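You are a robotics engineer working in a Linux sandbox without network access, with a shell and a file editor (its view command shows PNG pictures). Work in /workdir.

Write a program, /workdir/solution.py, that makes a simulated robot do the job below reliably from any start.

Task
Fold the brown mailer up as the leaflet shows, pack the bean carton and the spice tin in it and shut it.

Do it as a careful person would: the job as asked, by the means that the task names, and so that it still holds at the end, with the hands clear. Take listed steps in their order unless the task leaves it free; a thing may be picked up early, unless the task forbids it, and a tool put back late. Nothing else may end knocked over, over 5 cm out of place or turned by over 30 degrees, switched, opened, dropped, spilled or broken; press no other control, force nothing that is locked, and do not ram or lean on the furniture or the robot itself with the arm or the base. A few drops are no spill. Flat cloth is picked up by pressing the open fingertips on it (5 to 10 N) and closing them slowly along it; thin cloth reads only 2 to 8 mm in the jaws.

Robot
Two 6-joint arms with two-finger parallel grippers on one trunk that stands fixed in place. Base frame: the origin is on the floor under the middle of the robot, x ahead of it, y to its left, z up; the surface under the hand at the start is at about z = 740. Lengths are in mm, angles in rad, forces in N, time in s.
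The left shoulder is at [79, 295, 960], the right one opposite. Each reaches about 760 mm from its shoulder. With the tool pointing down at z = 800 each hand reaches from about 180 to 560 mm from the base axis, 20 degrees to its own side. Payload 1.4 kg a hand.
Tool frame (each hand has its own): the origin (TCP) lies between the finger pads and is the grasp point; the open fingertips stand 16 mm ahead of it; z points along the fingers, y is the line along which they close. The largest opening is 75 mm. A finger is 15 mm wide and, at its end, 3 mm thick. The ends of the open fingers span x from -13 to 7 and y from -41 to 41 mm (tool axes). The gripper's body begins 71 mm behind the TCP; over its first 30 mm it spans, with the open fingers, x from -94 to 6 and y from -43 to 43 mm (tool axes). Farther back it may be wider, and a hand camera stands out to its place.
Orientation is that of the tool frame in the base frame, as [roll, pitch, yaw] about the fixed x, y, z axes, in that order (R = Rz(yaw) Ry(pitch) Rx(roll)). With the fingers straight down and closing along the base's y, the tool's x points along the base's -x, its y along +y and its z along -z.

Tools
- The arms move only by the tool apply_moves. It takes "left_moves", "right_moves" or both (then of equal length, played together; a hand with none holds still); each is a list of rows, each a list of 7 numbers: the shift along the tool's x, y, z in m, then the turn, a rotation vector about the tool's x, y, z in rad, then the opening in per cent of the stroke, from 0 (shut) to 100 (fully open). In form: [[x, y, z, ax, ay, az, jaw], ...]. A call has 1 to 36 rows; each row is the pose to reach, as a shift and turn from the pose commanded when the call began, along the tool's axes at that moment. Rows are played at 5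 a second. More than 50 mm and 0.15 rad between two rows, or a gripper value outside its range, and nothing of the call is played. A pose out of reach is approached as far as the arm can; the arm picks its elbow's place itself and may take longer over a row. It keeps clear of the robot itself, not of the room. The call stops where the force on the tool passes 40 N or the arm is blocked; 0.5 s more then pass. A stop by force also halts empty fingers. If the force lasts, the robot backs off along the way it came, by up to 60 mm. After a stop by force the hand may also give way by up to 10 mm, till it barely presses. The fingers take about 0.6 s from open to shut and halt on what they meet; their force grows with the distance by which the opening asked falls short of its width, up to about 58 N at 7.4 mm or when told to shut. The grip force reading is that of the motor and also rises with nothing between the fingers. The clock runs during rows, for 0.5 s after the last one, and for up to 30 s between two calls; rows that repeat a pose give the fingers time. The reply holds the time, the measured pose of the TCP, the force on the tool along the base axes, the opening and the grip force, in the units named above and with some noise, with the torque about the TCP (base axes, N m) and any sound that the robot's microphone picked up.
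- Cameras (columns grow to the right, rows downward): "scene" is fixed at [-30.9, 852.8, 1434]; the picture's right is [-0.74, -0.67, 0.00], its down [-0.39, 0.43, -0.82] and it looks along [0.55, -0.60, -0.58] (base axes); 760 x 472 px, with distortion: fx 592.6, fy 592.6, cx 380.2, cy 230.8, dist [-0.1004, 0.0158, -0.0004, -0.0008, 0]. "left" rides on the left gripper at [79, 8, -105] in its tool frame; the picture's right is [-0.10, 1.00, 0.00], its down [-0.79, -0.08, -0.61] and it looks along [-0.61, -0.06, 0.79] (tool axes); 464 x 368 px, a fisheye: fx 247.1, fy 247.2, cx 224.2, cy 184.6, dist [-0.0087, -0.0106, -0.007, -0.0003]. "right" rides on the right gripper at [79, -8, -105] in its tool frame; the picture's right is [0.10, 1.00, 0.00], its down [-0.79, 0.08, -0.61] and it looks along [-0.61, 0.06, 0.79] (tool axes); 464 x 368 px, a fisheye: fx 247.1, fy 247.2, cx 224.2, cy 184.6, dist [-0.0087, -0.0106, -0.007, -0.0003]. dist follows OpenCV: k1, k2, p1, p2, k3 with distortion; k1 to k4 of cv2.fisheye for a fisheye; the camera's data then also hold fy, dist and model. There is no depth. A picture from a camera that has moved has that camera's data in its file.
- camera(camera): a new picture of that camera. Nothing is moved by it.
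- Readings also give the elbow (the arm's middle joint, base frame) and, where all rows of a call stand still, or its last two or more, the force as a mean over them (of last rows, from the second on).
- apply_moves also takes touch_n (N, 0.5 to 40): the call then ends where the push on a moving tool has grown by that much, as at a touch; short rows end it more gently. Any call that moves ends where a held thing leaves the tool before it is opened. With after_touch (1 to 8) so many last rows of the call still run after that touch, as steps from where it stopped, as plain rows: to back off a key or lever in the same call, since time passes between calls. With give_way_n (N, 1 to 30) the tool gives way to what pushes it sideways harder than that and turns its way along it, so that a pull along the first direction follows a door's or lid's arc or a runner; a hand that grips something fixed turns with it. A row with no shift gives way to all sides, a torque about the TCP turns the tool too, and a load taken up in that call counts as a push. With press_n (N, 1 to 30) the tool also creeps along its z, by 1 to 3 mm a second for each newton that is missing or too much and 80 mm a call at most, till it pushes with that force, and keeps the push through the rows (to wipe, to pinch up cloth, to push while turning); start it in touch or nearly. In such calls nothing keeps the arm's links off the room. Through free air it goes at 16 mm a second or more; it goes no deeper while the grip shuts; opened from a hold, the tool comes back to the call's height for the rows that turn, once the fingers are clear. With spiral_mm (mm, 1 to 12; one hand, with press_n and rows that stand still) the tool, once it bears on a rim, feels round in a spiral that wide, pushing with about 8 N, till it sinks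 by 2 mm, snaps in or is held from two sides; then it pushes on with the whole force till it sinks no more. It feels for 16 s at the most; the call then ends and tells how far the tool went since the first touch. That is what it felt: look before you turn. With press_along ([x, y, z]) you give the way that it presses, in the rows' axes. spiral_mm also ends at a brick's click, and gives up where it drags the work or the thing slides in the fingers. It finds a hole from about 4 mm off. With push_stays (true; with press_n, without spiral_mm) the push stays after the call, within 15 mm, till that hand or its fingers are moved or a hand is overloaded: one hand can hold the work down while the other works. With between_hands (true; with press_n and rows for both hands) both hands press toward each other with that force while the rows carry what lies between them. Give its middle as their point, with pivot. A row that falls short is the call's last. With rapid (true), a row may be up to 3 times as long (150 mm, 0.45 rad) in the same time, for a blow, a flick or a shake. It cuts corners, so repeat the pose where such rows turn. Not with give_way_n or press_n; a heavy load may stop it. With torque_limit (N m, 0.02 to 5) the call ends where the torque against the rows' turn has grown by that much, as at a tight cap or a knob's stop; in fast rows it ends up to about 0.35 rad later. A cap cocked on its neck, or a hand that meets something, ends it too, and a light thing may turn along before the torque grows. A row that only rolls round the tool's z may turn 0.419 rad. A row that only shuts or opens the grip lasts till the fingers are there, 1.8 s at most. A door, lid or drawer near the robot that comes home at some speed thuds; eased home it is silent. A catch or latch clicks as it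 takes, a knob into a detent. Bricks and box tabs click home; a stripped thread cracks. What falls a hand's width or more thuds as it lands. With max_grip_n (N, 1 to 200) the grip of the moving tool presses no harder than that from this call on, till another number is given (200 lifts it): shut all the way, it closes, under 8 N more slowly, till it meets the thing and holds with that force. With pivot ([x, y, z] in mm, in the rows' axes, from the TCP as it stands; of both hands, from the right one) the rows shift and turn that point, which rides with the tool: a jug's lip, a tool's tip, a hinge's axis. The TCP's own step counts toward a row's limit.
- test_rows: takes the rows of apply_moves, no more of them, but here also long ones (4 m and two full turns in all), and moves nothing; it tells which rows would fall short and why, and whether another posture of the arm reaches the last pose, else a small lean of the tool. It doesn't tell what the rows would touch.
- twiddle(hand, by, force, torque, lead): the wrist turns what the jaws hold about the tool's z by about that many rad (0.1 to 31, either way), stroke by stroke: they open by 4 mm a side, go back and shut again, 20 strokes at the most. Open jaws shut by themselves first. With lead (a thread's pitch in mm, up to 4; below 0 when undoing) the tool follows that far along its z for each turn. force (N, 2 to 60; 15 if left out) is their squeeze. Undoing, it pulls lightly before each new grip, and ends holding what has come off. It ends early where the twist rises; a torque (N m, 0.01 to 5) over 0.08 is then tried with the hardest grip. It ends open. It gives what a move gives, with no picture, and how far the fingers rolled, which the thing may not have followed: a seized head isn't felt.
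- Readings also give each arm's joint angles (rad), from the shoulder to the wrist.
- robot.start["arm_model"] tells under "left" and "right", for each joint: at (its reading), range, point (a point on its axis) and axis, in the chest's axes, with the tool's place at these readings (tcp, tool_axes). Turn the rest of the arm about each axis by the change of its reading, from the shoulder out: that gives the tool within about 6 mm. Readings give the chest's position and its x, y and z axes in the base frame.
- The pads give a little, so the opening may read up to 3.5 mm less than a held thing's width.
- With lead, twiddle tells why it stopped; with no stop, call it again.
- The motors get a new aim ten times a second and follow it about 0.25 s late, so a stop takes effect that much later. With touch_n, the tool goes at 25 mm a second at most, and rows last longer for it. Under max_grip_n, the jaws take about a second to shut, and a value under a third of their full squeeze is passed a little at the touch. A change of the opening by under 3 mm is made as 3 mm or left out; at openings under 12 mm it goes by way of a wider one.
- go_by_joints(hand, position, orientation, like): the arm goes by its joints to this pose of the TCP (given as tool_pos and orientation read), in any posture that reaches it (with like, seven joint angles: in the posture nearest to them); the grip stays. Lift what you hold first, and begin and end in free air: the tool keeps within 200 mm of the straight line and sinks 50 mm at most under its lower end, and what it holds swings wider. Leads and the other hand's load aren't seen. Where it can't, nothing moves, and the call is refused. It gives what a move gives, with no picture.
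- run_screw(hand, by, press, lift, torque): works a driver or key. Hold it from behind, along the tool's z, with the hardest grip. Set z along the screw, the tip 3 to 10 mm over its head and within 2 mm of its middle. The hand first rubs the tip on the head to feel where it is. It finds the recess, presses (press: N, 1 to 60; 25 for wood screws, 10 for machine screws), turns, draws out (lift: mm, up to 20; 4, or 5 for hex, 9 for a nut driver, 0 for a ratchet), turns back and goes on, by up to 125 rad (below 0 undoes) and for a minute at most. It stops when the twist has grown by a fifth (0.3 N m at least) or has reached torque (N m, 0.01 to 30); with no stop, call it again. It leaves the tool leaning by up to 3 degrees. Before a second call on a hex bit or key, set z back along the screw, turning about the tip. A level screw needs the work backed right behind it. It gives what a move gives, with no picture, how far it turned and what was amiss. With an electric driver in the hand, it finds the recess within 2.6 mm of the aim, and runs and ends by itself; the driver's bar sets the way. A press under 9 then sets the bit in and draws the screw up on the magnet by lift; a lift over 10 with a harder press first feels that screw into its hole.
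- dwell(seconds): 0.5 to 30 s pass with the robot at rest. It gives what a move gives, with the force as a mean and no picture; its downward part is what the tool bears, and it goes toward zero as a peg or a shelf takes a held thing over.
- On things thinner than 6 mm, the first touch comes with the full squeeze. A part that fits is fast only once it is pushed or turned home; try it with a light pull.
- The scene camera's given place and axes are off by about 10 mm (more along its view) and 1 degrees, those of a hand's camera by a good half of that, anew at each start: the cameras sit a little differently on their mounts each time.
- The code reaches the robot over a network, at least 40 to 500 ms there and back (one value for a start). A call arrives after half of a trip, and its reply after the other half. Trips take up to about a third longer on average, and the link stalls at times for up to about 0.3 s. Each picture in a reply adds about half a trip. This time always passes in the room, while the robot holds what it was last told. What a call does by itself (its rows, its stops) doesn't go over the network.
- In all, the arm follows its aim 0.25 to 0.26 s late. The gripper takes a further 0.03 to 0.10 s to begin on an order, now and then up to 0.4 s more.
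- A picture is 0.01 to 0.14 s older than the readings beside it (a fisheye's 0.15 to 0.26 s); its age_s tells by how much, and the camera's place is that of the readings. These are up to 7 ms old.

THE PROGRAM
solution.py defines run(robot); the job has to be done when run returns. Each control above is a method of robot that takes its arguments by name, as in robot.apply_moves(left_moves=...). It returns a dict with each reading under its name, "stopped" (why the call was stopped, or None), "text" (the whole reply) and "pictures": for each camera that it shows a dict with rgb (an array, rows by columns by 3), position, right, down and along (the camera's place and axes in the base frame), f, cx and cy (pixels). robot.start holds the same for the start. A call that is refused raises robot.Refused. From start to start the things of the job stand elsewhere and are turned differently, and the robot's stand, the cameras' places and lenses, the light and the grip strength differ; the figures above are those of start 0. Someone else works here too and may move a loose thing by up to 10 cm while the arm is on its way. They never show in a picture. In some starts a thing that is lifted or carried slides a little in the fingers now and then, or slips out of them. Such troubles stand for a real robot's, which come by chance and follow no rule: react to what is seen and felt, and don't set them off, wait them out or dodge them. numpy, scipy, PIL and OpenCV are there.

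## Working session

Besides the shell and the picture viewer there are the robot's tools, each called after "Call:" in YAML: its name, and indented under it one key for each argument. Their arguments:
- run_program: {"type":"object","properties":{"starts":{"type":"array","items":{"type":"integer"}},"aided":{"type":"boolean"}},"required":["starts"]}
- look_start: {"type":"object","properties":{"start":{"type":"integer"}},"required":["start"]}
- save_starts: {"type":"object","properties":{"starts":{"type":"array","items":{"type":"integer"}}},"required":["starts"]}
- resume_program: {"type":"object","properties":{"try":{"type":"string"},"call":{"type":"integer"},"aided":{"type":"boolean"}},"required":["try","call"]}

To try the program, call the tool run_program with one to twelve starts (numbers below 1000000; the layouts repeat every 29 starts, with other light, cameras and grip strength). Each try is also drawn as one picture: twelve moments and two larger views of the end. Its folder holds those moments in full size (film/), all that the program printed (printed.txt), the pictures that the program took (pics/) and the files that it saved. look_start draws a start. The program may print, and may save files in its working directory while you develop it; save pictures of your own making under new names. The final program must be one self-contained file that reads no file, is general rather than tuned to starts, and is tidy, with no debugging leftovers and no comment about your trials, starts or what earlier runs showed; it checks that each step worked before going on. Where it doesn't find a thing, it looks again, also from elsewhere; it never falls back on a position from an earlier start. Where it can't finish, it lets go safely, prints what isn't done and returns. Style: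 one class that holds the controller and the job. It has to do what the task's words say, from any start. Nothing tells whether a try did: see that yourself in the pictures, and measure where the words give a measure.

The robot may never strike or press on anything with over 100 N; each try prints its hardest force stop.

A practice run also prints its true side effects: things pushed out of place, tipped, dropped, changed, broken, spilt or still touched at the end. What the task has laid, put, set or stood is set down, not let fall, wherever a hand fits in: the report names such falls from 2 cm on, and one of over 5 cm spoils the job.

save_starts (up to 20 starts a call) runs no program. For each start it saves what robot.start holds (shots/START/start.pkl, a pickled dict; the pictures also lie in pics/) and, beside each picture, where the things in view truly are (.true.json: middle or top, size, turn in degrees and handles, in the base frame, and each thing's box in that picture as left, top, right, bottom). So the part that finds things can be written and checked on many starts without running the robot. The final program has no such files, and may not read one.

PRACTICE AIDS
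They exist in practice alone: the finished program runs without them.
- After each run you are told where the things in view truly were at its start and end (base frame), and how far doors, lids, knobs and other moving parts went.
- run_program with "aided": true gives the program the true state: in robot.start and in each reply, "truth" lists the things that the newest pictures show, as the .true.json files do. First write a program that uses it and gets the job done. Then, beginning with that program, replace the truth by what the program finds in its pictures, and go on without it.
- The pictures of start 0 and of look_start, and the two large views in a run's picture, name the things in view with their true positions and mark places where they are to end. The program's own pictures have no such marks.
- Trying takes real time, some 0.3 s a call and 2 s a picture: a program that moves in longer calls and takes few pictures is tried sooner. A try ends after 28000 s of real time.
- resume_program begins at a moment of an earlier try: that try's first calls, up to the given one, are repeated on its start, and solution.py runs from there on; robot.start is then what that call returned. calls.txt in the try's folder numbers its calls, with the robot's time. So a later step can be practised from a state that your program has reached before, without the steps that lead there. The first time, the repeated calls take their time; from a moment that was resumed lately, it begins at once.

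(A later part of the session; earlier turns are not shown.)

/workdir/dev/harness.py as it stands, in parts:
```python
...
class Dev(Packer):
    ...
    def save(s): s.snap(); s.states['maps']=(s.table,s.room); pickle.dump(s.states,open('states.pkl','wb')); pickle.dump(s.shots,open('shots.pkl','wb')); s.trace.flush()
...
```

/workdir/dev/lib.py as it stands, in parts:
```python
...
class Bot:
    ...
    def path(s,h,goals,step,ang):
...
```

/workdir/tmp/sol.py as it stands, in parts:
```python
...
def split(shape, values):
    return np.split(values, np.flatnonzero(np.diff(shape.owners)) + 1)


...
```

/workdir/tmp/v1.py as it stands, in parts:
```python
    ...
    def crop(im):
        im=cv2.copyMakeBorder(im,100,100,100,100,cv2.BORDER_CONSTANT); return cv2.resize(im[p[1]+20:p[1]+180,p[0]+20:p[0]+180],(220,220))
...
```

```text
truly, at the start (base frame, mm): brown mailer middle [393.0, -105.0, 741.0], turned -118.0 degrees; bean carton middle [343.0, 267.0, 751.0], turned 53.0 degrees; brown mailer inside top [397.0, -106.0, 743.0], turned -118.0 degrees; spice tin middle [424.0, -406.0, 749.0], turned 105.0 degrees; brown mailer right outer wall middle [329.0, -227.0, 741.0], turned to 0.0 degrees (shut 90.0, open 0.0); brown mailer right wall top middle [312.0, -260.0, 741.0], turned to 0.0 degrees (shut 90.0, open 0.0); brown mailer right front ear middle [251.0, -174.0, 741.0], turned to -0.0 degrees (shut 90.0, open 0.0); brown mailer right inner wall middle [295.0, -292.0, 741.0], turned to 0.0 degrees (shut 90.0, open 0.0); brown mailer right back ear middle [418.0, -261.0, 741.0], turned to 0.0 degrees (shut 90.0, open 0.0); brown mailer front wall middle [308.0, -61.0, 741.0], turned to 0.0 degrees (shut 90.0, open 0.0); brown mailer back wall middle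 [478.0, -149.0, 741.0], turned to -0.0 degrees (shut 90.0, open 0.0); brown mailer left front ear middle [368.0, 52.0, 741.0], turned to -0.0 degrees (shut 90.0, open 0.0); brown mailer right lid wing middle [507.0, -297.0, 741.0], turned to 0.0 degrees (shut 90.0, open 0.0); brown mailer lid middle [561.0, -192.0, 741.0], turned to -0.0 degrees (shut 90.0, open 0.0); brown mailer left outer wall middle [456.0, 17.0, 741.0], turned to 0.0 degrees (shut 90.0, open 0.0); brown mailer left wall top middle [474.0, 50.0, 741.0], turned to 0.0 degrees (shut 90.0, open 0.0)
truly, at the end (base frame, mm): brown mailer right wall top middle [430.0, -106.0, 810.0], turned to 88.8 degrees (shut 90.0, open 0.0); brown mailer left wall top middle [425.0, 95.0, 810.0], turned to 88.2 degrees (shut 90.0, open 0.0); brown mailer right outer wall middle [430.0, -109.0, 776.0], turned to 89.6 degrees (shut 90.0, open 0.0); brown mailer right lid wing middle [430.0, -98.0, 782.0], turned to 89.1 degrees (shut 90.0, open 0.0); brown mailer right inner wall middle [430.0, -102.0, 776.0], turned to 90.6 degrees (shut 90.0, open 0.0); brown mailer left outer wall middle [425.0, 98.0, 776.0], turned to 89.6 degrees (shut 90.0, open 0.0); brown mailer left inner wall middle [425.0, 91.0, 776.0], turned to 91.2 degrees (shut 90.0, open 0.0); brown mailer left lid wing middle [426.0, 87.0, 782.0], turned to 89.1 degrees (shut 90.0, open 0.0); brown mailer front wall middle [365.0, -7.0, 775.0], turned to 89.2 degrees (shut 90.0, open 0.0); brown mailer lid middle [428.0, -6.0, 807.0], turned to 91.1 degrees (shut 90.0, open 0.0); leaflet middle [708.0, 287.0, 873.0], turned -86.0 degrees
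truly, parts that move: brown mailer right outer wall turns from 90 (shut) to 0 (open) degrees: 0 at the start, 0 to 90.4 on the way, 89.6 at the end; brown mailer right wall top turns from 90 (shut) to 0 (open) degrees: 0 at the start, 0 to 99.7 on the way, 88.8 at the end; brown mailer right front ear turns from 90 (shut) to 0 (open) degrees: -0 at the start, -58.8 to 146.7 on the way, 89.5 at the end; brown mailer right inner wall turns from 90 (shut) to 0 (open) degrees: 0 at the start, -1.3 to 110.1 on the way, 90.6 at the end; brown mailer right back ear turns from 90 (shut) to 0 (open) degrees: 0 at the start, -12.3 to 165 on the way, 89.6 at the end; brown mailer front wall turns from 90 (shut) to 0 (open) degrees: 0 at the start, 0 to 155.5 on the way, 89.2 at the end; brown mailer back wall turns from 90 (shut) to 0 (open) degrees: -0 at the start, -0.1 to 142.5 on the way, 91.1 at the end; brown mailer left front ear turns from 90 (shut) to 0 (open) degrees: -0 at the start, -58.8 to 147.4 on the way, 89.5 at the end

start 310: the program ran to its end; ended at 1703 s after 878 calls; force stops 0; side effects: none; picture: runs/177_start310/film.png
truly, at the start (base frame, mm): brown mailer middle [465.0, -16.0, 741.0], turned -25.0 degrees; bean carton middle [475.0, 370.0, 751.0], turned -39.0 degrees; brown mailer inside top [467.0, -13.0, 743.0], turned -25.0 degrees; spice tin middle [486.0, -364.0, 749.0], turned -173.0 degrees; brown mailer left lid wing middle [441.0, 206.0, 741.0], turned to 0.0 degrees (shut 90.0, open 0.0); brown mailer left back ear middle [391.0, 124.0, 741.0], turned to 0.0 degrees (shut 90.0, open 0.0)
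truly, at the end (base frame, mm): brown mailer right wall top middle [442.0, -106.0, 809.0], turned to 90.7 degrees (shut 90.0, open 0.0); brown mailer left wall top middle [430.0, 94.0, 810.0], turned to 87.8 degrees (shut 90.0, open 0.0); brown mailer right outer wall middle [442.0, -109.0, 776.0], turned to 89.6 degrees (shut 90.0, open 0.0); brown mailer left outer wall middle [430.0, 98.0, 776.0], turned to 89.6 degrees (shut 90.0, open 0.0); brown mailer right lid wing middle [442.0, -98.0, 782.0], turned to 89.1 degrees (shut 90.0, open 0.0); brown mailer right inner wall middle [442.0, -102.0, 776.0], turned to 88.7 degrees (shut 90.0, open 0.0); brown mailer left inner wall middle [431.0, 90.0, 776.0], turned to 91.6 degrees (shut 90.0, open 0.0); brown mailer left lid wing middle [431.0, 86.0, 782.0], turned to 89.9 degrees (shut 90.0, open 0.0); brown mailer front wall middle [374.0, -9.0, 775.0], turned to 89.2 degrees (shut 90.0, open 0.0); brown mailer lid middle [436.0, -6.0, 807.0], turned to 91.1 degrees (shut 90.0, open 0.0)
truly, parts that move: brown mailer left lid wing turns from 90 (shut) to 0 (open) degrees: 0 at the start, 0 to 172 on the way, 89.9 at the end; brown mailer left back ear turns from 90 (shut) to 0 (open) degrees: 0 at the start, -27 to 160.7 on the way, 89.6 at the end; brown mailer front wall turns from 90 (shut) to 0 (open) degrees: 0 at the start, 0 to 152.5 on the way, 89.2 at the end; brown mailer left front ear turns from 90 (shut) to 0 (open) degrees: -0 at the start, -47.7 to 149.3 on the way, 89.5 at the end; brown mailer right front ear turns from 90 (shut) to 0 (open) degrees: -0 at the start, -47.7 to 149.7 on the way, 89.5 at the end; brown mailer left outer wall turns from 90 (shut) to 0 (open) degrees: -0 at the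 start, -0 to 90.4 on the way, 89.6 at the end; brown mailer right outer wall turns from 90 (shut) to 0 (open) degrees: 0 at the start, 0 to 90.4 on the way, 89.6 at the end; brown mailer left wall top turns from 90 (shut) to 0 (open) degrees: -0 at the start, -0 to 89.7 on the way, 87.8 at the end

start 311: the program ran to its end; ended at 1840 s after 971 calls; force stops 0; side effects: none; picture: runs/177_start311/film.png
truly, at the start (base frame, mm): brown mailer middle [308.0, -117.0, 741.0], turned -77.0 degrees; bean carton middle [401.0, 372.0, 751.0], turned 126.0 degrees; brown mailer inside top [312.0, -116.0, 743.0], turned -77.0 degrees; spice tin middle [344.0, -510.0, 749.0], turned 125.0 degrees; brown mailer right outer wall middle [339.0, -251.0, 741.0], turned to 0.0 degrees (shut 90.0, open 0.0); brown mailer right wall top middle [347.0, -288.0, 741.0], turned to 0.0 degrees (shut 90.0, open 0.0); brown mailer right front ear middle [245.0, -263.0, 741.0], turned to -0.0 degrees (shut 90.0, open 0.0); brown mailer right inner wall middle [356.0, -323.0, 741.0], turned to 0.0 degrees (shut 90.0, open 0.0); brown mailer right back ear middle [429.0, -220.0, 741.0], turned to 0.0 degrees (shut 90.0, open 0.0); brown mailer front wall middle [215.0, -138.0, 741.0], turned to 0.0 degrees (shut 90.0, open 0.0); brown mailer back wall middle [402.0, -96.0, 741.0], turned to -0.0 degrees (shut 90.0, open 0.0); brown mailer right lid wing middle [520.0, -189.0, 741.0], turned to 0.0 degrees (shut 90.0, open 0.0); brown mailer lid middle [493.0, -75.0, 741.0], turned to -0.0 degrees (shut 90.0, open 0.0); brown mailer left outer wall middle [278.0, 17.0, 741.0], turned to 0.0 degrees (shut 90.0, open 0.0); brown mailer left front ear middle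 [188.0, -14.0, 741.0], turned to -0.0 degrees (shut 90.0, open 0.0); brown mailer left back ear middle [372.0, 28.0, 741.0], turned to 0.0 degrees (shut 90.0, open 0.0)
truly, at the end (base frame, mm): brown mailer left wall top middle [426.0, 98.0, 810.0], turned to 88.5 degrees (shut 90.0, open 0.0); brown mailer right wall top middle [437.0, -103.0, 810.0], turned to 89.5 degrees (shut 90.0, open 0.0); brown mailer left outer wall middle [426.0, 101.0, 776.0], turned to 89.6 degrees (shut 90.0, open 0.0); brown mailer right outer wall middle [437.0, -106.0, 776.0], turned to 89.6 degrees (shut 90.0, open 0.0); brown mailer left inner wall middle [426.0, 94.0, 776.0], turned to 90.9 degrees (shut 90.0, open 0.0); brown mailer left lid wing middle [427.0, 90.0, 782.0], turned to 89.1 degrees (shut 90.0, open 0.0); brown mailer right lid wing middle [437.0, -95.0, 782.0], turned to 89.1 degrees (shut 90.0, open 0.0); brown mailer right inner wall middle [437.0, -99.0, 776.0], turned to 89.9 degrees (shut 90.0, open 0.0); leaflet middle [660.0, 287.0, 873.0], turned -72.0 degrees; brown mailer front wall middle [370.0, -6.0, 775.0], turned to 89.2 degrees (shut 90.0, open 0.0); brown mailer lid middle [432.0, -3.0, 807.0], turned to 91.1 degrees (shut 90.0, open 0.0)
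truly, parts that move: brown mailer right outer wall turns from 90 (shut) to 0 (open) degrees: 0 at the start, 0 to 90.4 on the way, 89.6 at the end; brown mailer right wall top turns from 90 (shut) to 0 (open) degrees: 0 at the start, 0 to 99.7 on the way, 89.5 at the end; brown mailer right front ear turns from 90 (shut) to 0 (open) degrees: -0 at the start, -62.7 to 146.8 on the way, 89.5 at the end; brown mailer right inner wall turns from 90 (shut) to 0 (open) degrees: 0 at the start, -1.3 to 109.9 on the way, 89.9 at the end; brown mailer right back ear turns from 90 (shut) to 0 (open) degrees: 0 at the start, -30.6 to 171.8 on the way, 89.6 at the end; brown mailer front wall turns from 90 (shut) to 0 (open) degrees: 0 at the start, 0 to 156.7 on the way, 89.2 at the end; brown mailer back wall turns from 90 (shut) to 0 (open) degrees: -0 at the start, -0 to 149.6 on the way, 91.1 at the end; brown mailer right lid wing turns from 90 (shut) to 0 (open) degrees: 0 at the start, 0 to 159.1 on the way, 89.1 at the end
```

```bash
cd /workdir; cp solution.py tmp/solution_177.py; for d in runs/177_*; do echo "$(basename $d): $(cat $d/printed.txt | cut -c1-120 | tr '\n' '|')"; done; ls runs/177_start306/film; cat dev/last.py | head -40
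```

```text
177_start300: 
177_start301: 
177_start302: 
177_start303: 
177_start304: 
177_start305: 
177_start306: Trouble: the bean carton has slipped from the fingers|Trouble: stopped in row 3 (left hand): the force on the tool passed its limit at 40 N (the readings are from after the s|
177_start307: Trouble: stopped in row 4 (left hand): the force on the tool passed its limit at 40 N (the readings are from after the s|
177_start308: 
177_start309: 
177_start310: 
177_start311: 
00_0s.png
01_50s.png
02_116s.png
03_183s.png
04_285s.png
05_437s.png
06_713s.png
07_880s.png
08_1085s.png
09_1345s.png
10_1661s.png
11_2001s.png
import sys,glob,os
from PIL import Image, ImageDraw
d,a,b,W,sc=sys.argv[1],int(sys.argv[2]),int(sys.argv[3]),int(sys.argv[4]),float(sys.argv[5])
fs=sorted(glob.glob(d+'/pics/*.png'),key=lambda f:int(os.path.basename(f).split('_')[0]))
fs=fs[a:b or None]
w,h=int(464*sc),int(250*sc)
im=Image.new('RGB',(W*w,((len(fs)+W-1)//W)*h))
for i,f in enumerate(fs):
    p=Image.open(f).convert('RGB').crop((0,0,464,250)).rotate(180).resize((w,h),Image.LANCZOS); ImageDraw.Draw(p).text((3,3),os.path.basename(f),fill='yellow'); im.paste(p,((i%W)*w,(i//W)*h))
im.save('/workdir/tmp/m.png')
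```

View /workdir/runs/177_start306/film.png

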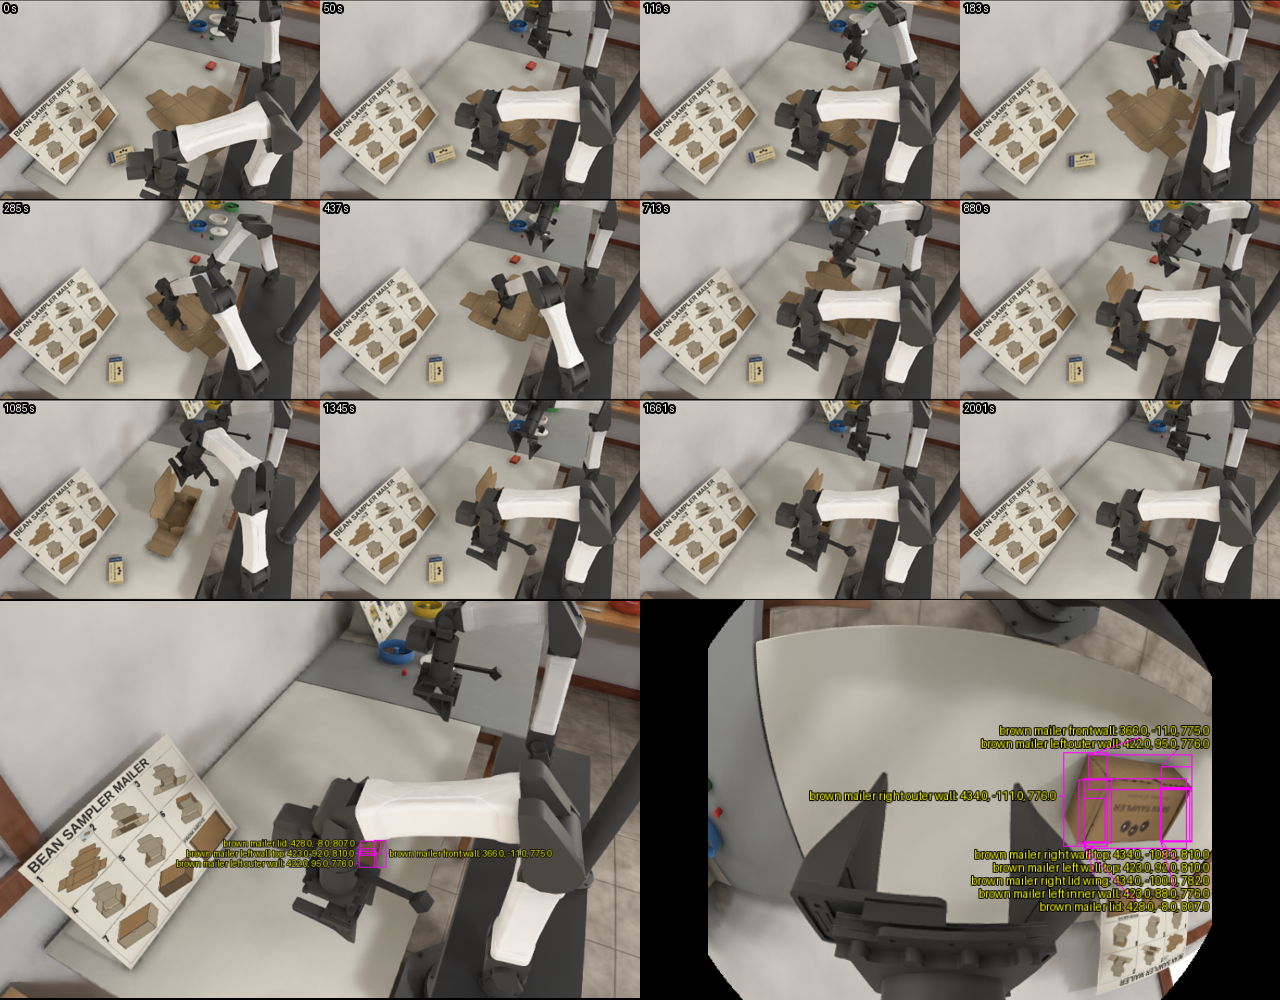

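```bash
cd /workdir; cat > tmp/chk.py <<'E'
import sys,glob,os
from PIL import Image, ImageDraw
run=sys.argv[1]; idx=[int(a) for a in sys.argv[2:]]
ds=sorted(glob.glob('runs/%s_*'%run))
w,h=320,172; per=len(idx); cols=4//per*per if per<=2 else per
im=Image.new('RGB',(w*cols,h*((len(ds)*per+cols-1)//cols)))
k=0
for d in ds:
    fs=sorted(glob.glob(d+'/pics/*.png'),key=lambda f:int(os.path.basename(f).split('_')[0]))
    for i in idx:
        p=Image.open(fs[i]).convert('RGB').crop((60,0,404,185)).rotate(180).resize((w,h),Image.LANCZOS)
        ImageDraw.Draw(p).text((3,3),d[-3:]+' '+os.path.basename(fs[i]),fill='yellow'); im.paste(p,((k%cols)*w,(k//cols)*h)); k+=1
im.save('tmp/m.png')
E
python3 tmp/chk.py 177 -17 -1; ls runs/177_start300/pics | grep png | tail -24 | tr '\n' ' '
```

```text
814_left.png 818_left.png 824_right.png 828_right.png 840_left.png 844_left.png 849_right.png 853_right.png 858_right.png 875_right.png 890_left.png 894_left.png 899_right.png 903_right.png 909_left.png 925_left.png 940_left.png 944_left.png 949_right.png 953_right.png 967_left.png 971_left.png 976_right.png 980_right.png 
```

View /workdir/tmp/m.png

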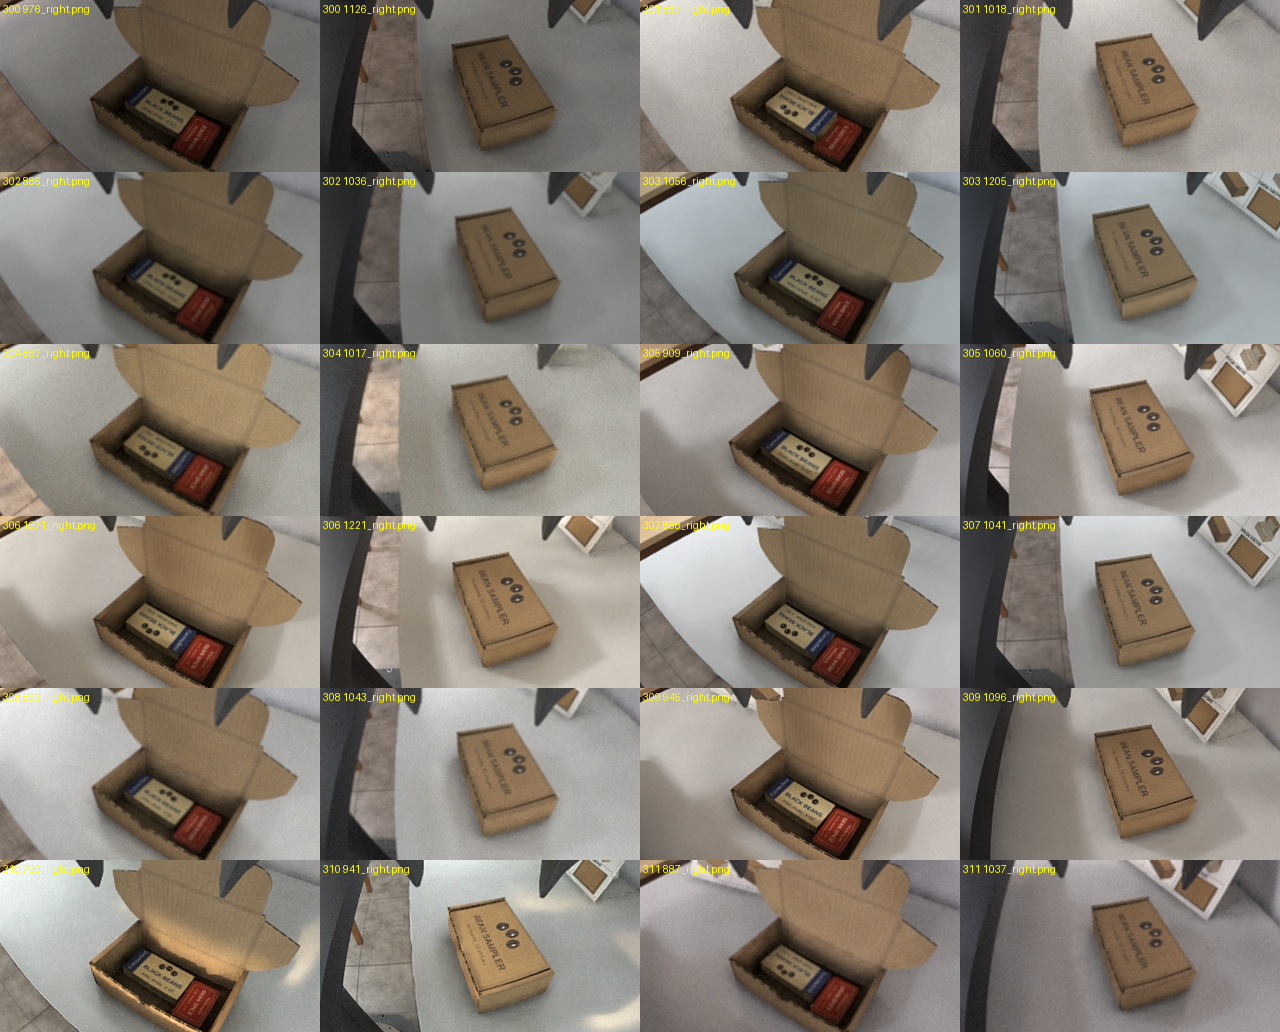

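Call:
run_program:
  starts: [312,313,314,315,316,317,318,319,320,321,322,323]
  aided: false

```text
start 312: the program ran to its end; ended at 1991 s after 925 calls; force stops 0; side effects: none; picture: runs/178_start312/film.png
truly, at the start (base frame, mm): brown mailer middle [417.0, -1.0, 741.0], turned -166.0 degrees; bean carton middle [450.0, 395.0, 751.0], turned -178.0 degrees; brown mailer inside top [418.0, -5.0, 743.0], turned -166.0 degrees; spice tin middle [286.0, -352.0, 749.0], turned 18.0 degrees; brown mailer right back ear middle [316.0, -123.0, 741.0], turned to 0.0 degrees (shut 90.0, open 0.0); brown mailer right lid wing middle [348.0, -213.0, 741.0], turned to 0.0 degrees (shut 90.0, open 0.0); brown mailer right front ear middle [271.0, 60.0, 741.0], turned to -0.0 degrees (shut 90.0, open 0.0); brown mailer front wall middle [395.0, 92.0, 741.0], turned to 0.0 degrees (shut 90.0, open 0.0); brown mailer right outer wall middle [284.0, -34.0, 741.0], turned to 0.0 degrees (shut 90.0, open 0.0); brown mailer right wall top middle [247.0, -43.0, 741.0], turned to 0.0 degrees (shut 90.0, open 0.0); brown mailer right inner wall middle [212.0, -51.0, 741.0], turned to 0.0 degrees (shut 90.0, open 0.0); brown mailer back wall middle [440.0, -94.0, 741.0], turned to -0.0 degrees (shut 90.0, open 0.0); brown mailer lid middle [462.0, -185.0, 741.0], turned to -0.0 degrees (shut 90.0, open 0.0); brown mailer left front ear middle [519.0, 121.0, 741.0], turned to -0.0 degrees (shut 90.0, open 0.0); brown mailer tuck flap middle [484.0, -273.0, 741.0], turned to -0.0 degrees (shut 90.0, open 0.0); brown mailer left outer wall middle [551.0, 32.0, 741.0], turned to 0.0 degrees (shut 90.0, open 0.0)
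truly, at the end (base frame, mm): brown mailer right wall top middle [431.0, -105.0, 810.0], turned to 89.1 degrees (shut 90.0, open 0.0); brown mailer left wall top middle [422.0, 95.0, 810.0], turned to 89.0 degrees (shut 90.0, open 0.0); brown mailer right outer wall middle [431.0, -108.0, 776.0], turned to 89.6 degrees (shut 90.0, open 0.0); brown mailer left outer wall middle [422.0, 99.0, 776.0], turned to 89.6 degrees (shut 90.0, open 0.0); brown mailer right lid wing middle [431.0, -97.0, 782.0], turned to 89.1 degrees (shut 90.0, open 0.0); brown mailer right inner wall middle [430.0, -101.0, 776.0], turned to 90.3 degrees (shut 90.0, open 0.0); brown mailer left inner wall middle [422.0, 91.0, 776.0], turned to 90.4 degrees (shut 90.0, open 0.0); brown mailer left lid wing middle [423.0, 87.0, 782.0], turned to 90.1 degrees (shut 90.0, open 0.0); brown mailer front wall middle [364.0, -8.0, 775.0], turned to 89.2 degrees (shut 90.0, open 0.0); brown mailer lid middle [426.0, -5.0, 807.0], turned to 91.1 degrees (shut 90.0, open 0.0); leaflet middle [686.0, 334.0, 873.0], turned -89.0 degrees
truly, parts that move: brown mailer right back ear turns from 90 (shut) to 0 (open) degrees: 0 at the start, -30.3 to 159.6 on the way, 89.6 at the end; brown mailer right lid wing turns from 90 (shut) to 0 (open) degrees: 0 at the start, 0 to 160.9 on the way, 89.1 at the end; brown mailer right front ear turns from 90 (shut) to 0 (open) degrees: -0 at the start, -68.5 to 150.5 on the way, 89.5 at the end; brown mailer front wall turns from 90 (shut) to 0 (open) degrees: 0 at the start, 0 to 158.3 on the way, 89.2 at the end; brown mailer right outer wall turns from 90 (shut) to 0 (open) degrees: 0 at the start, 0 to 90.4 on the way, 89.6 at the end; brown mailer right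 wall top turns from 90 (shut) to 0 (open) degrees: 0 at the start, -0.2 to 99.1 on the way, 89.1 at the end; brown mailer right inner wall turns from 90 (shut) to 0 (open) degrees: 0 at the start, -1 to 109.8 on the way, 90.3 at the end; brown mailer back wall turns from 90 (shut) to 0 (open) degrees: -0 at the start, -0 to 149.6 on the way, 91.1 at the end

start 313: the program ran to its end; ended at 2012 s after 1176 calls; force stops 0; side effects: none; picture: runs/178_start313/film.png
truly, at the start (base frame, mm): brown mailer middle [366.0, -16.0, 741.0], turned -141.0 degrees; bean carton middle [372.0, 425.0, 751.0], turned 151.0 degrees; brown mailer inside top [369.0, -19.0, 743.0], turned -141.0 degrees; spice tin middle [383.0, -421.0, 749.0], turned -23.0 degrees; brown mailer right back ear middle [327.0, -170.0, 741.0], turned to 0.0 degrees (shut 90.0, open 0.0); brown mailer right outer wall middle [260.0, -103.0, 741.0], turned to 0.0 degrees (shut 90.0, open 0.0); brown mailer right wall top middle [231.0, -127.0, 741.0], turned to 0.0 degrees (shut 90.0, open 0.0); brown mailer right inner wall middle [203.0, -150.0, 741.0], turned to 0.0 degrees (shut 90.0, open 0.0); brown mailer back wall middle [427.0, -90.0, 741.0], turned to -0.0 degrees (shut 90.0, open 0.0); brown mailer right lid wing middle [396.0, -237.0, 741.0], turned to 0.0 degrees (shut 90.0, open 0.0); brown mailer right front ear middle [208.0, -24.0, 741.0], turned to -0.0 degrees (shut 90.0, open 0.0); brown mailer lid middle [486.0, -162.0, 741.0], turned to -0.0 degrees (shut 90.0, open 0.0); brown mailer front wall middle [306.0, 58.0, 741.0], turned to 0.0 degrees (shut 90.0, open 0.0); brown mailer left back ear middle [525.0, -8.0, 741.0], turned to 0.0 degrees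 (shut 90.0, open 0.0); brown mailer tuck flap middle [544.0, -232.0, 741.0], turned to -0.0 degrees (shut 90.0, open 0.0); brown mailer left outer wall middle [473.0, 71.0, 741.0], turned to 0.0 degrees (shut 90.0, open 0.0)
truly, at the end (base frame, mm): brown mailer middle [414.0, 4.0, 741.0], turned -93.0 degrees; bean carton middle [433.0, 33.0, 754.0], turned 87.0 degrees; brown mailer inside top [418.0, 4.0, 743.0], turned -93.0 degrees; spice tin middle [399.0, -52.0, 752.0], turned -5.0 degrees; brown mailer right lid wing middle [445.0, -92.0, 869.0], turned to 84.8 degrees (shut 90.0, open 0.0); brown mailer left wall top middle [419.0, 104.0, 810.0], turned to 87.6 degrees (shut 90.0, open 0.0); brown mailer right wall top middle [409.0, -96.0, 810.0], turned to 88.8 degrees (shut 90.0, open 0.0); brown mailer left lid wing middle [454.0, 88.0, 869.0], turned to 103.4 degrees (shut 90.0, open 0.0); brown mailer left outer wall middle [419.0, 107.0, 776.0], turned to 89.6 degrees (shut 90.0, open 0.0); brown mailer right outer wall middle [409.0, -100.0, 776.0], turned to 89.6 degrees (shut 90.0, open 0.0); brown mailer left inner wall middle [419.0, 100.0, 776.0], turned to 91.7 degrees (shut 90.0, open 0.0); brown mailer right inner wall middle [409.0, -93.0, 776.0], turned to 90.6 degrees (shut 90.0, open 0.0); brown mailer tuck flap middle [474.0, 1.0, 960.0], turned to -2.4 degrees (shut 90.0, open 0.0); brown mailer front wall middle [353.0, 7.0, 775.0], turned to 90.3 degrees (shut 90.0, open 0.0); brown mailer lid middle [475.0, 1.0, 869.0], turned to 1.5 degrees (shut 90.0, open 0.0); brown mailer back wall middle [476.0, 1.0, 776.0], turned to 89.7 degrees (shut 90.0, open 0.0)
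truly, parts that move: brown mailer right back ear turns from 90 (shut) to 0 (open) degrees: 0 at the start, -26.9 to 163.6 on the way, 89.5 at the end; brown mailer right outer wall turns from 90 (shut) to 0 (open) degrees: 0 at the start, 0 to 90.4 on the way, 89.6 at the end; brown mailer right wall top turns from 90 (shut) to 0 (open) degrees: 0 at the start, 0 to 99.8 on the way, 88.8 at the end; brown mailer right inner wall turns from 90 (shut) to 0 (open) degrees: 0 at the start, -1.3 to 109.9 on the way, 90.6 at the end; brown mailer back wall turns from 90 (shut) to 0 (open) degrees: -0 at the start, -0 to 148.2 on the way, 89.7 at the end; brown mailer right lid wing turns from 90 (shut) to 0 (open) degrees: 0 at the start, -0.2 to 160.7 on the way, 84.8 at the end; brown mailer right front ear turns from 90 (shut) to 0 (open) degrees: -0 at the start, -60.2 to 148.1 on the way, 89.6 at the end; brown mailer lid turns from 90 (shut) to 0 (open) degrees: -0 at the start, -29.5 to 44.5 on the way, 1.5 at the end
Not done: fold the flaps of the lid, set the wings square, shut the lid.

start 314: the program ran to its end; ended at 1671 s after 909 calls; force stops 0; side effects: none; picture: runs/178_start314/film.png
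truly, at the start (base frame, mm): brown mailer middle [532.0, 112.0, 741.0], turned 139.0 degrees; bean carton middle [433.0, 423.0, 751.0], turned -39.0 degrees; brown mailer inside top [529.0, 109.0, 743.0], turned 139.0 degrees; spice tin middle [399.0, -410.0, 749.0], turned -153.0 degrees; brown mailer tuck flap middle [350.0, -101.0, 741.0], turned to -0.0 degrees (shut 90.0, open 0.0); brown mailer lid middle [409.0, -32.0, 741.0], turned to -0.0 degrees (shut 90.0, open 0.0); brown mailer right lid wing middle [319.0, 44.0, 741.0], turned to 0.0 degrees (shut 90.0, open 0.0); brown mailer left lid wing middle [498.0, -109.0, 741.0], turned to 0.0 degrees (shut 90.0, open 0.0); brown mailer back wall middle [470.0, 39.0, 741.0], turned to -0.0 degrees (shut 90.0, open 0.0); brown mailer right back ear middle [374.0, 123.0, 741.0], turned to 0.0 degrees (shut 90.0, open 0.0); brown mailer left back ear middle [568.0, -43.0, 741.0], turned to 0.0 degrees (shut 90.0, open 0.0); brown mailer right inner wall middle [371.0, 249.0, 741.0], turned to 0.0 degrees (shut 90.0, open 0.0); brown mailer right outer wall middle [427.0, 201.0, 741.0], turned to 0.0 degrees (shut 90.0, open 0.0); brown mailer right wall top middle [399.0, 225.0, 741.0], turned to 0.0 degrees (shut 90.0, open 0.0); brown mailer left outer wall middle [636.0, 22.0, 741.0], turned to 0.0 degrees (shut 90.0, open 0.0); brown mailer right front ear middle [496.0, 266.0, 741.0], turned to -0.0 degrees (shut 90.0, open 0.0)
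truly, at the end (base frame, mm): brown mailer right wall top middle [431.0, -109.0, 810.0], turned to 89.6 degrees (shut 90.0, open 0.0); brown mailer left wall top middle [424.0, 91.0, 810.0], turned to 88.1 degrees (shut 90.0, open 0.0); brown mailer right outer wall middle [431.0, -113.0, 776.0], turned to 89.6 degrees (shut 90.0, open 0.0); brown mailer right lid wing middle [432.0, -102.0, 782.0], turned to 89.1 degrees (shut 90.0, open 0.0); brown mailer right inner wall middle [431.0, -106.0, 776.0], turned to 89.8 degrees (shut 90.0, open 0.0); brown mailer left outer wall middle [424.0, 94.0, 776.0], turned to 89.6 degrees (shut 90.0, open 0.0); brown mailer left inner wall middle [424.0, 87.0, 776.0], turned to 91.3 degrees (shut 90.0, open 0.0); brown mailer left lid wing middle [425.0, 83.0, 782.0], turned to 89.1 degrees (shut 90.0, open 0.0); brown mailer front wall middle [366.0, -12.0, 775.0], turned to 89.2 degrees (shut 90.0, open 0.0); brown mailer lid middle [428.0, -9.0, 807.0], turned to 91.1 degrees (shut 90.0, open 0.0)
truly, parts that move: brown mailer tuck flap turns from 90 (shut) to 0 (open) degrees: -0 at the start, -1.4 to 123.4 on the way, 88.5 at the end; brown mailer lid turns from 90 (shut) to 0 (open) degrees: -0 at the start, -28.5 to 91.1 on the way, 91.1 at the end; brown mailer right lid wing turns from 90 (shut) to 0 (open) degrees: 0 at the start, 0 to 160.5 on the way, 89.1 at the end; brown mailer left lid wing turns from 90 (shut) to 0 (open) degrees: 0 at the start, 0 to 172 on the way, 89.1 at the end; brown mailer back wall turns from 90 (shut) to 0 (open) degrees: -0 at the start, -0 to 149.6 on the way, 91.1 at the end; brown mailer right back ear turns from 90 (shut) to 0 (open) degrees: 0 at the start, -30 to 160.2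 on the way, 89.6 at the end; brown mailer left back ear turns from 90 (shut) to 0 (open) degrees: 0 at the start, -30 to 159.9 on the way, 89.6 at the end; brown mailer right inner wall turns from 90 (shut) to 0 (open) degrees: 0 at the start, -1.3 to 109.7 on the way, 89.8 at the end

start 315: the program ran to its end; ended at 2026 s after 1058 calls; force stops 0; side effects: none; picture: runs/178_start315/film.png
truly, at the start (base frame, mm): brown mailer middle [356.0, 80.0, 741.0], turned -140.0 degrees; bean carton middle [345.0, 402.0, 751.0], turned 31.0 degrees; brown mailer inside top [358.0, 77.0, 743.0], turned -140.0 degrees; spice tin middle [414.0, -348.0, 749.0], turned -31.0 degrees; brown mailer front wall middle [295.0, 154.0, 741.0], turned to 0.0 degrees (shut 90.0, open 0.0); brown mailer left front ear middle [393.0, 234.0, 741.0], turned to -0.0 degrees (shut 90.0, open 0.0); brown mailer left outer wall middle [461.0, 168.0, 741.0], turned to 0.0 degrees (shut 90.0, open 0.0); brown mailer right back ear middle [318.0, -74.0, 741.0], turned to 0.0 degrees (shut 90.0, open 0.0); brown mailer left wall top middle [490.0, 192.0, 741.0], turned to 0.0 degrees (shut 90.0, open 0.0); brown mailer right lid wing middle [387.0, -141.0, 741.0], turned to 0.0 degrees (shut 90.0, open 0.0); brown mailer right outer wall middle [250.0, -8.0, 741.0], turned to 0.0 degrees (shut 90.0, open 0.0); brown mailer right wall top middle [221.0, -32.0, 741.0], turned to 0.0 degrees (shut 90.0, open 0.0); brown mailer left inner wall middle [518.0, 216.0, 741.0], turned to 0.0 degrees (shut 90.0, open 0.0); brown mailer right inner wall middle [193.0, -55.0, 741.0], turned to 0.0 degrees (shut 90.0, open 0.0); brown mailer back wall middle [417.0, 7.0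, 741.0], turned to -0.0 degrees (shut 90.0, open 0.0); brown mailer left back ear middle [514.0, 90.0, 741.0], turned to 0.0 degrees (shut 90.0, open 0.0)
truly, at the end (base frame, mm): brown mailer right wall top middle [442.0, -109.0, 810.0], turned to 89.4 degrees (shut 90.0, open 0.0); brown mailer left wall top middle [430.0, 91.0, 810.0], turned to 82.0 degrees (shut 90.0, open 0.0); brown mailer right outer wall middle [442.0, -113.0, 776.0], turned to 89.6 degrees (shut 90.0, open 0.0); brown mailer right inner wall middle [442.0, -106.0, 776.0], turned to 90.0 degrees (shut 90.0, open 0.0); brown mailer right lid wing middle [442.0, -102.0, 782.0], turned to 89.1 degrees (shut 90.0, open 0.0); brown mailer left outer wall middle [430.0, 94.0, 776.0], turned to 89.6 degrees (shut 90.0, open 0.0); brown mailer left inner wall middle [430.0, 87.0, 777.0], turned to 97.3 degrees (shut 90.0, open 0.0); brown mailer left lid wing middle [431.0, 82.0, 782.0], turned to 90.6 degrees (shut 90.0, open 0.0); brown mailer front wall middle [374.0, -13.0, 775.0], turned to 89.2 degrees (shut 90.0, open 0.0); brown mailer lid middle [436.0, -9.0, 807.0], turned to 91.1 degrees (shut 90.0, open 0.0); leaflet middle [698.0, 374.0, 873.0], turned -86.0 degrees; brown mailer back wall middle [497.0, -6.0, 776.0], turned to 91.1 degrees (shut 90.0, open 0.0)
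truly, parts that move: brown mailer front wall turns from 90 (shut) to 0 (open) degrees: 0 at the start, 0 to 158.2 on the way, 89.2 at the end; brown mailer left front ear turns from 90 (shut) to 0 (open) degrees: -0 at the start, -67.7 to 156 on the way, 89.5 at the end; brown mailer left outer wall turns from 90 (shut) to 0 (open) degrees: 0 at the start, 0 to 90.5 on the way, 89.6 at the end; brown mailer right back ear turns from 90 (shut) to 0 (open) degrees: 0 at the start, -27 to 162.8 on the way, 89.6 at the end; brown mailer left wall top turns from 90 (shut) to 0 (open) degrees: 0 at the start, 0 to 98.5 on the way, 82 at the end; brown mailer right lid wing turns from 90 (shut) to 0 (open) degrees: 0 at the start, 0 to 162.3 on the way, 89.1 at the end; brown mailer right outer wall turns from 90 (shut) to 0 (open) degrees: 0 at the start, 0 to 90.4 on the way, 89.6 at the end; brown mailer right wall top turns from 90 (shut) to 0 (open) degrees: 0 at the start, 0 to 99.8 on the way, 89.4 at the end

start 316: the program ran to its end; ended at 1929 s after 948 calls; force stops 0; side effects: none; picture: runs/178_start316/film.png
truly, at the start (base frame, mm): brown mailer middle [472.0, -80.0, 741.0], turned 155.0 degrees; bean carton middle [317.0, 304.0, 751.0], turned 119.0 degrees; brown mailer inside top [470.0, -84.0, 743.0], turned 155.0 degrees; spice tin middle [491.0, -475.0, 749.0], turned 124.0 degrees; brown mailer right inner wall middle [279.0, 8.0, 741.0], turned to 0.0 degrees (shut 90.0, open 0.0); brown mailer right wall top middle [313.0, -8.0, 741.0], turned to 0.0 degrees (shut 90.0, open 0.0); brown mailer right outer wall middle [347.0, -23.0, 741.0], turned to 0.0 degrees (shut 90.0, open 0.0); brown mailer right front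 ear middle [395.0, 59.0, 741.0], turned to -0.0 degrees (shut 90.0, open 0.0); brown mailer right back ear middle [317.0, -113.0, 741.0], turned to 0.0 degrees (shut 90.0, open 0.0); brown mailer front wall middle [511.0, 7.0, 741.0], turned to 0.0 degrees (shut 90.0, open 0.0); brown mailer right lid wing middle [286.0, -204.0, 741.0], turned to 0.0 degrees (shut 90.0, open 0.0); brown mailer back wall middle [432.0, -167.0, 741.0], turned to -0.0 degrees (shut 90.0, open 0.0); brown mailer tuck flap middle [356.0, -335.0, 741.0], turned to -0.0 degrees (shut 90.0, open 0.0); brown mailer lid middle [393.0, -252.0, 741.0], turned to -0.0 degrees (shut 90.0, open 0.0); brown mailer left front ear middle [627.0, -47.0, 741.0], turned to -0.0 degrees (shut 90.0, open 0.0); brown mailer left outer wall middle [597.0, -137.0, 741.0], turned to 0.0 degrees (shut 90.0, open 0.0)
truly, at the end (base frame, mm): brown mailer right wall top middle [433.0, -102.0, 809.0], turned to 91.2 degrees (shut 90.0, open 0.0); brown mailer left wall top middle [425.0, 98.0, 810.0], turned to 88.4 degrees (shut 90.0, open 0.0); brown mailer right outer wall middle [433.0, -105.0, 776.0], turned to 89.6 degrees (shut 90.0, open 0.0); brown mailer right lid wing middle [433.0, -94.0, 782.0], turned to 89.1 degrees (shut 90.0, open 0.0); brown mailer left outer wall middle [425.0, 101.0, 776.0], turned to 89.6 degrees (shut 90.0, open 0.0); brown mailer right inner wall middle [433.0, -98.0, 776.0], turned to 88.2 degrees (shut 90.0, open 0.0); brown mailer left inner wall middle [425.0, 94.0, 776.0], turned to 91.0 degrees (shut 90.0, open 0.0); brown mailer left lid wing middle [426.0, 90.0, 782.0], turned to 89.1 degrees (shut 90.0, open 0.0); brown mailer front wall middle [367.0, -5.0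, 775.0], turned to 89.2 degrees (shut 90.0, open 0.0); brown mailer lid middle [429.0, -2.0, 807.0], turned to 91.1 degrees (shut 90.0, open 0.0); brown mailer back wall middle [490.0, 0.0, 776.0], turned to 91.1 degrees (shut 90.0, open 0.0)
truly, parts that move: brown mailer right inner wall turns from 90 (shut) to 0 (open) degrees: 0 at the start, -1.1 to 110 on the way, 88.2 at the end; brown mailer right wall top turns from 90 (shut) to 0 (open) degrees: 0 at the start, 0 to 99.8 on the way, 91.2 at the end; brown mailer right outer wall turns from 90 (shut) to 0 (open) degrees: 0 at the start, 0 to 90.4 on the way, 89.6 at the end; brown mailer right front ear turns from 90 (shut) to 0 (open) degrees: -0 at the start, -68.7 to 153.5 on the way, 89.5 at the end; brown mailer right back ear turns from 90 (shut) to 0 (open) degrees: 0 at the start, -29.9 to 166.2 on the way, 89.6 at the end; brown mailer front wall turns from 90 (shut) to 0 (open) degrees: 0 at the start, 0 to 158.4 on the way, 89.2 at the end; brown mailer right lid wing turns from 90 (shut) to 0 (open) degrees: 0 at the start, 0 to 161.1 on the way, 89.1 at the end; brown mailer back wall turns from 90 (shut) to 0 (open) degrees: -0 at the start, -0 to 149.5 on the way, 91.1 at the end

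start 317: the program ran to its end; ended at 1838 s after 1035 calls; force stops 0; side effects: none; picture: runs/178_start317/film.png
truly, at the start (base frame, mm): brown mailer middle [463.0, -164.0, 741.0], turned -89.0 degrees; bean carton middle [398.0, 180.0, 751.0], turned -100.0 degrees; brown mailer inside top [467.0, -164.0, 743.0], turned -89.0 degrees; spice tin middle [522.0, -487.0, 749.0], turned -94.0 degrees; brown mailer right front ear middle [370.0, -292.0, 741.0], turned to -0.0 degrees (shut 90.0, open 0.0); brown mailer left front ear middle [367.0, -37.0, 741.0], turned to -0.0 degrees (shut 90.0, open 0.0); brown mailer right inner wall middle [465.0, -375.0, 741.0], turned to 0.0 degrees (shut 90.0, open 0.0); brown mailer right wall top middle [465.0, -339.0, 741.0], turned to 0.0 degrees (shut 90.0, open 0.0); brown mailer right outer wall middle [464.0, -301.0, 741.0], turned to 0.0 degrees (shut 90.0, open 0.0); brown mailer front wall middle [367.0, -165.0, 741.0], turned to 0.0 degrees (shut 90.0, open 0.0); brown mailer left wall top middle [461.0, 11.0, 741.0], turned to 0.0 degrees (shut 90.0, open 0.0); brown mailer left outer wall middle [461.0, -26.0, 741.0], turned to 0.0 degrees (shut 90.0, open 0.0); brown mailer left inner wall middle [460.0, 48.0, 741.0], turned to 0.0 degrees (shut 90.0, open 0.0); brown mailer right back ear middle [558.0, -290.0, 741.0], turned to 0.0 degrees (shut 90.0, open 0.0); brown mailer back wall middle [558.0, -163.0, 741.0], turned to -0.0 degrees (shut 90.0, open 0.0); brown mailer left back ear middle [555.0, -35.0, 741.0], turned to 0.0 degrees (shut 90.0, open 0.0)
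truly, at the end (base frame, mm): brown mailer right wall top middle [427.0, -105.0, 809.0], turned to 91.1 degrees (shut 90.0, open 0.0); brown mailer left wall top middle [418.0, 96.0, 810.0], turned to 87.4 degrees (shut 90.0, open 0.0); brown mailer right outer wall middle [427.0, -108.0, 776.0], turned to 89.6 degrees (shut 90.0, open 0.0); brown mailer left outer wall middle [417.0, 99.0, 776.0], turned to 89.6 degrees (shut 90.0, open 0.0); brown mailer right lid wing middle [427.0, -97.0, 782.0], turned to 89.1 degrees (shut 90.0, open 0.0); brown mailer right inner wall middle [427.0, -101.0, 776.0], turned to 88.3 degrees (shut 90.0, open 0.0); brown mailer left inner wall middle [418.0, 92.0, 776.0], turned to 92.0 degrees (shut 90.0, open 0.0); brown mailer left lid wing middle [419.0, 88.0, 782.0], turned to 89.2 degrees (shut 90.0, open 0.0); brown mailer front wall middle [360.0, -7.0, 775.0], turned to 89.2 degrees (shut 90.0, open 0.0); brown mailer tuck flap middle [363.0, -7.0, 774.0], turned to 88.5 degrees (shut 90.0, open 0.0); brown mailer lid middle [422.0, -5.0, 807.0], turned to 91.1 degrees (shut 90.0, open 0.0); brown mailer back wall middle [483.0, -2.0, 776.0], turned to 91.1 degrees (shut 90.0, open 0.0)
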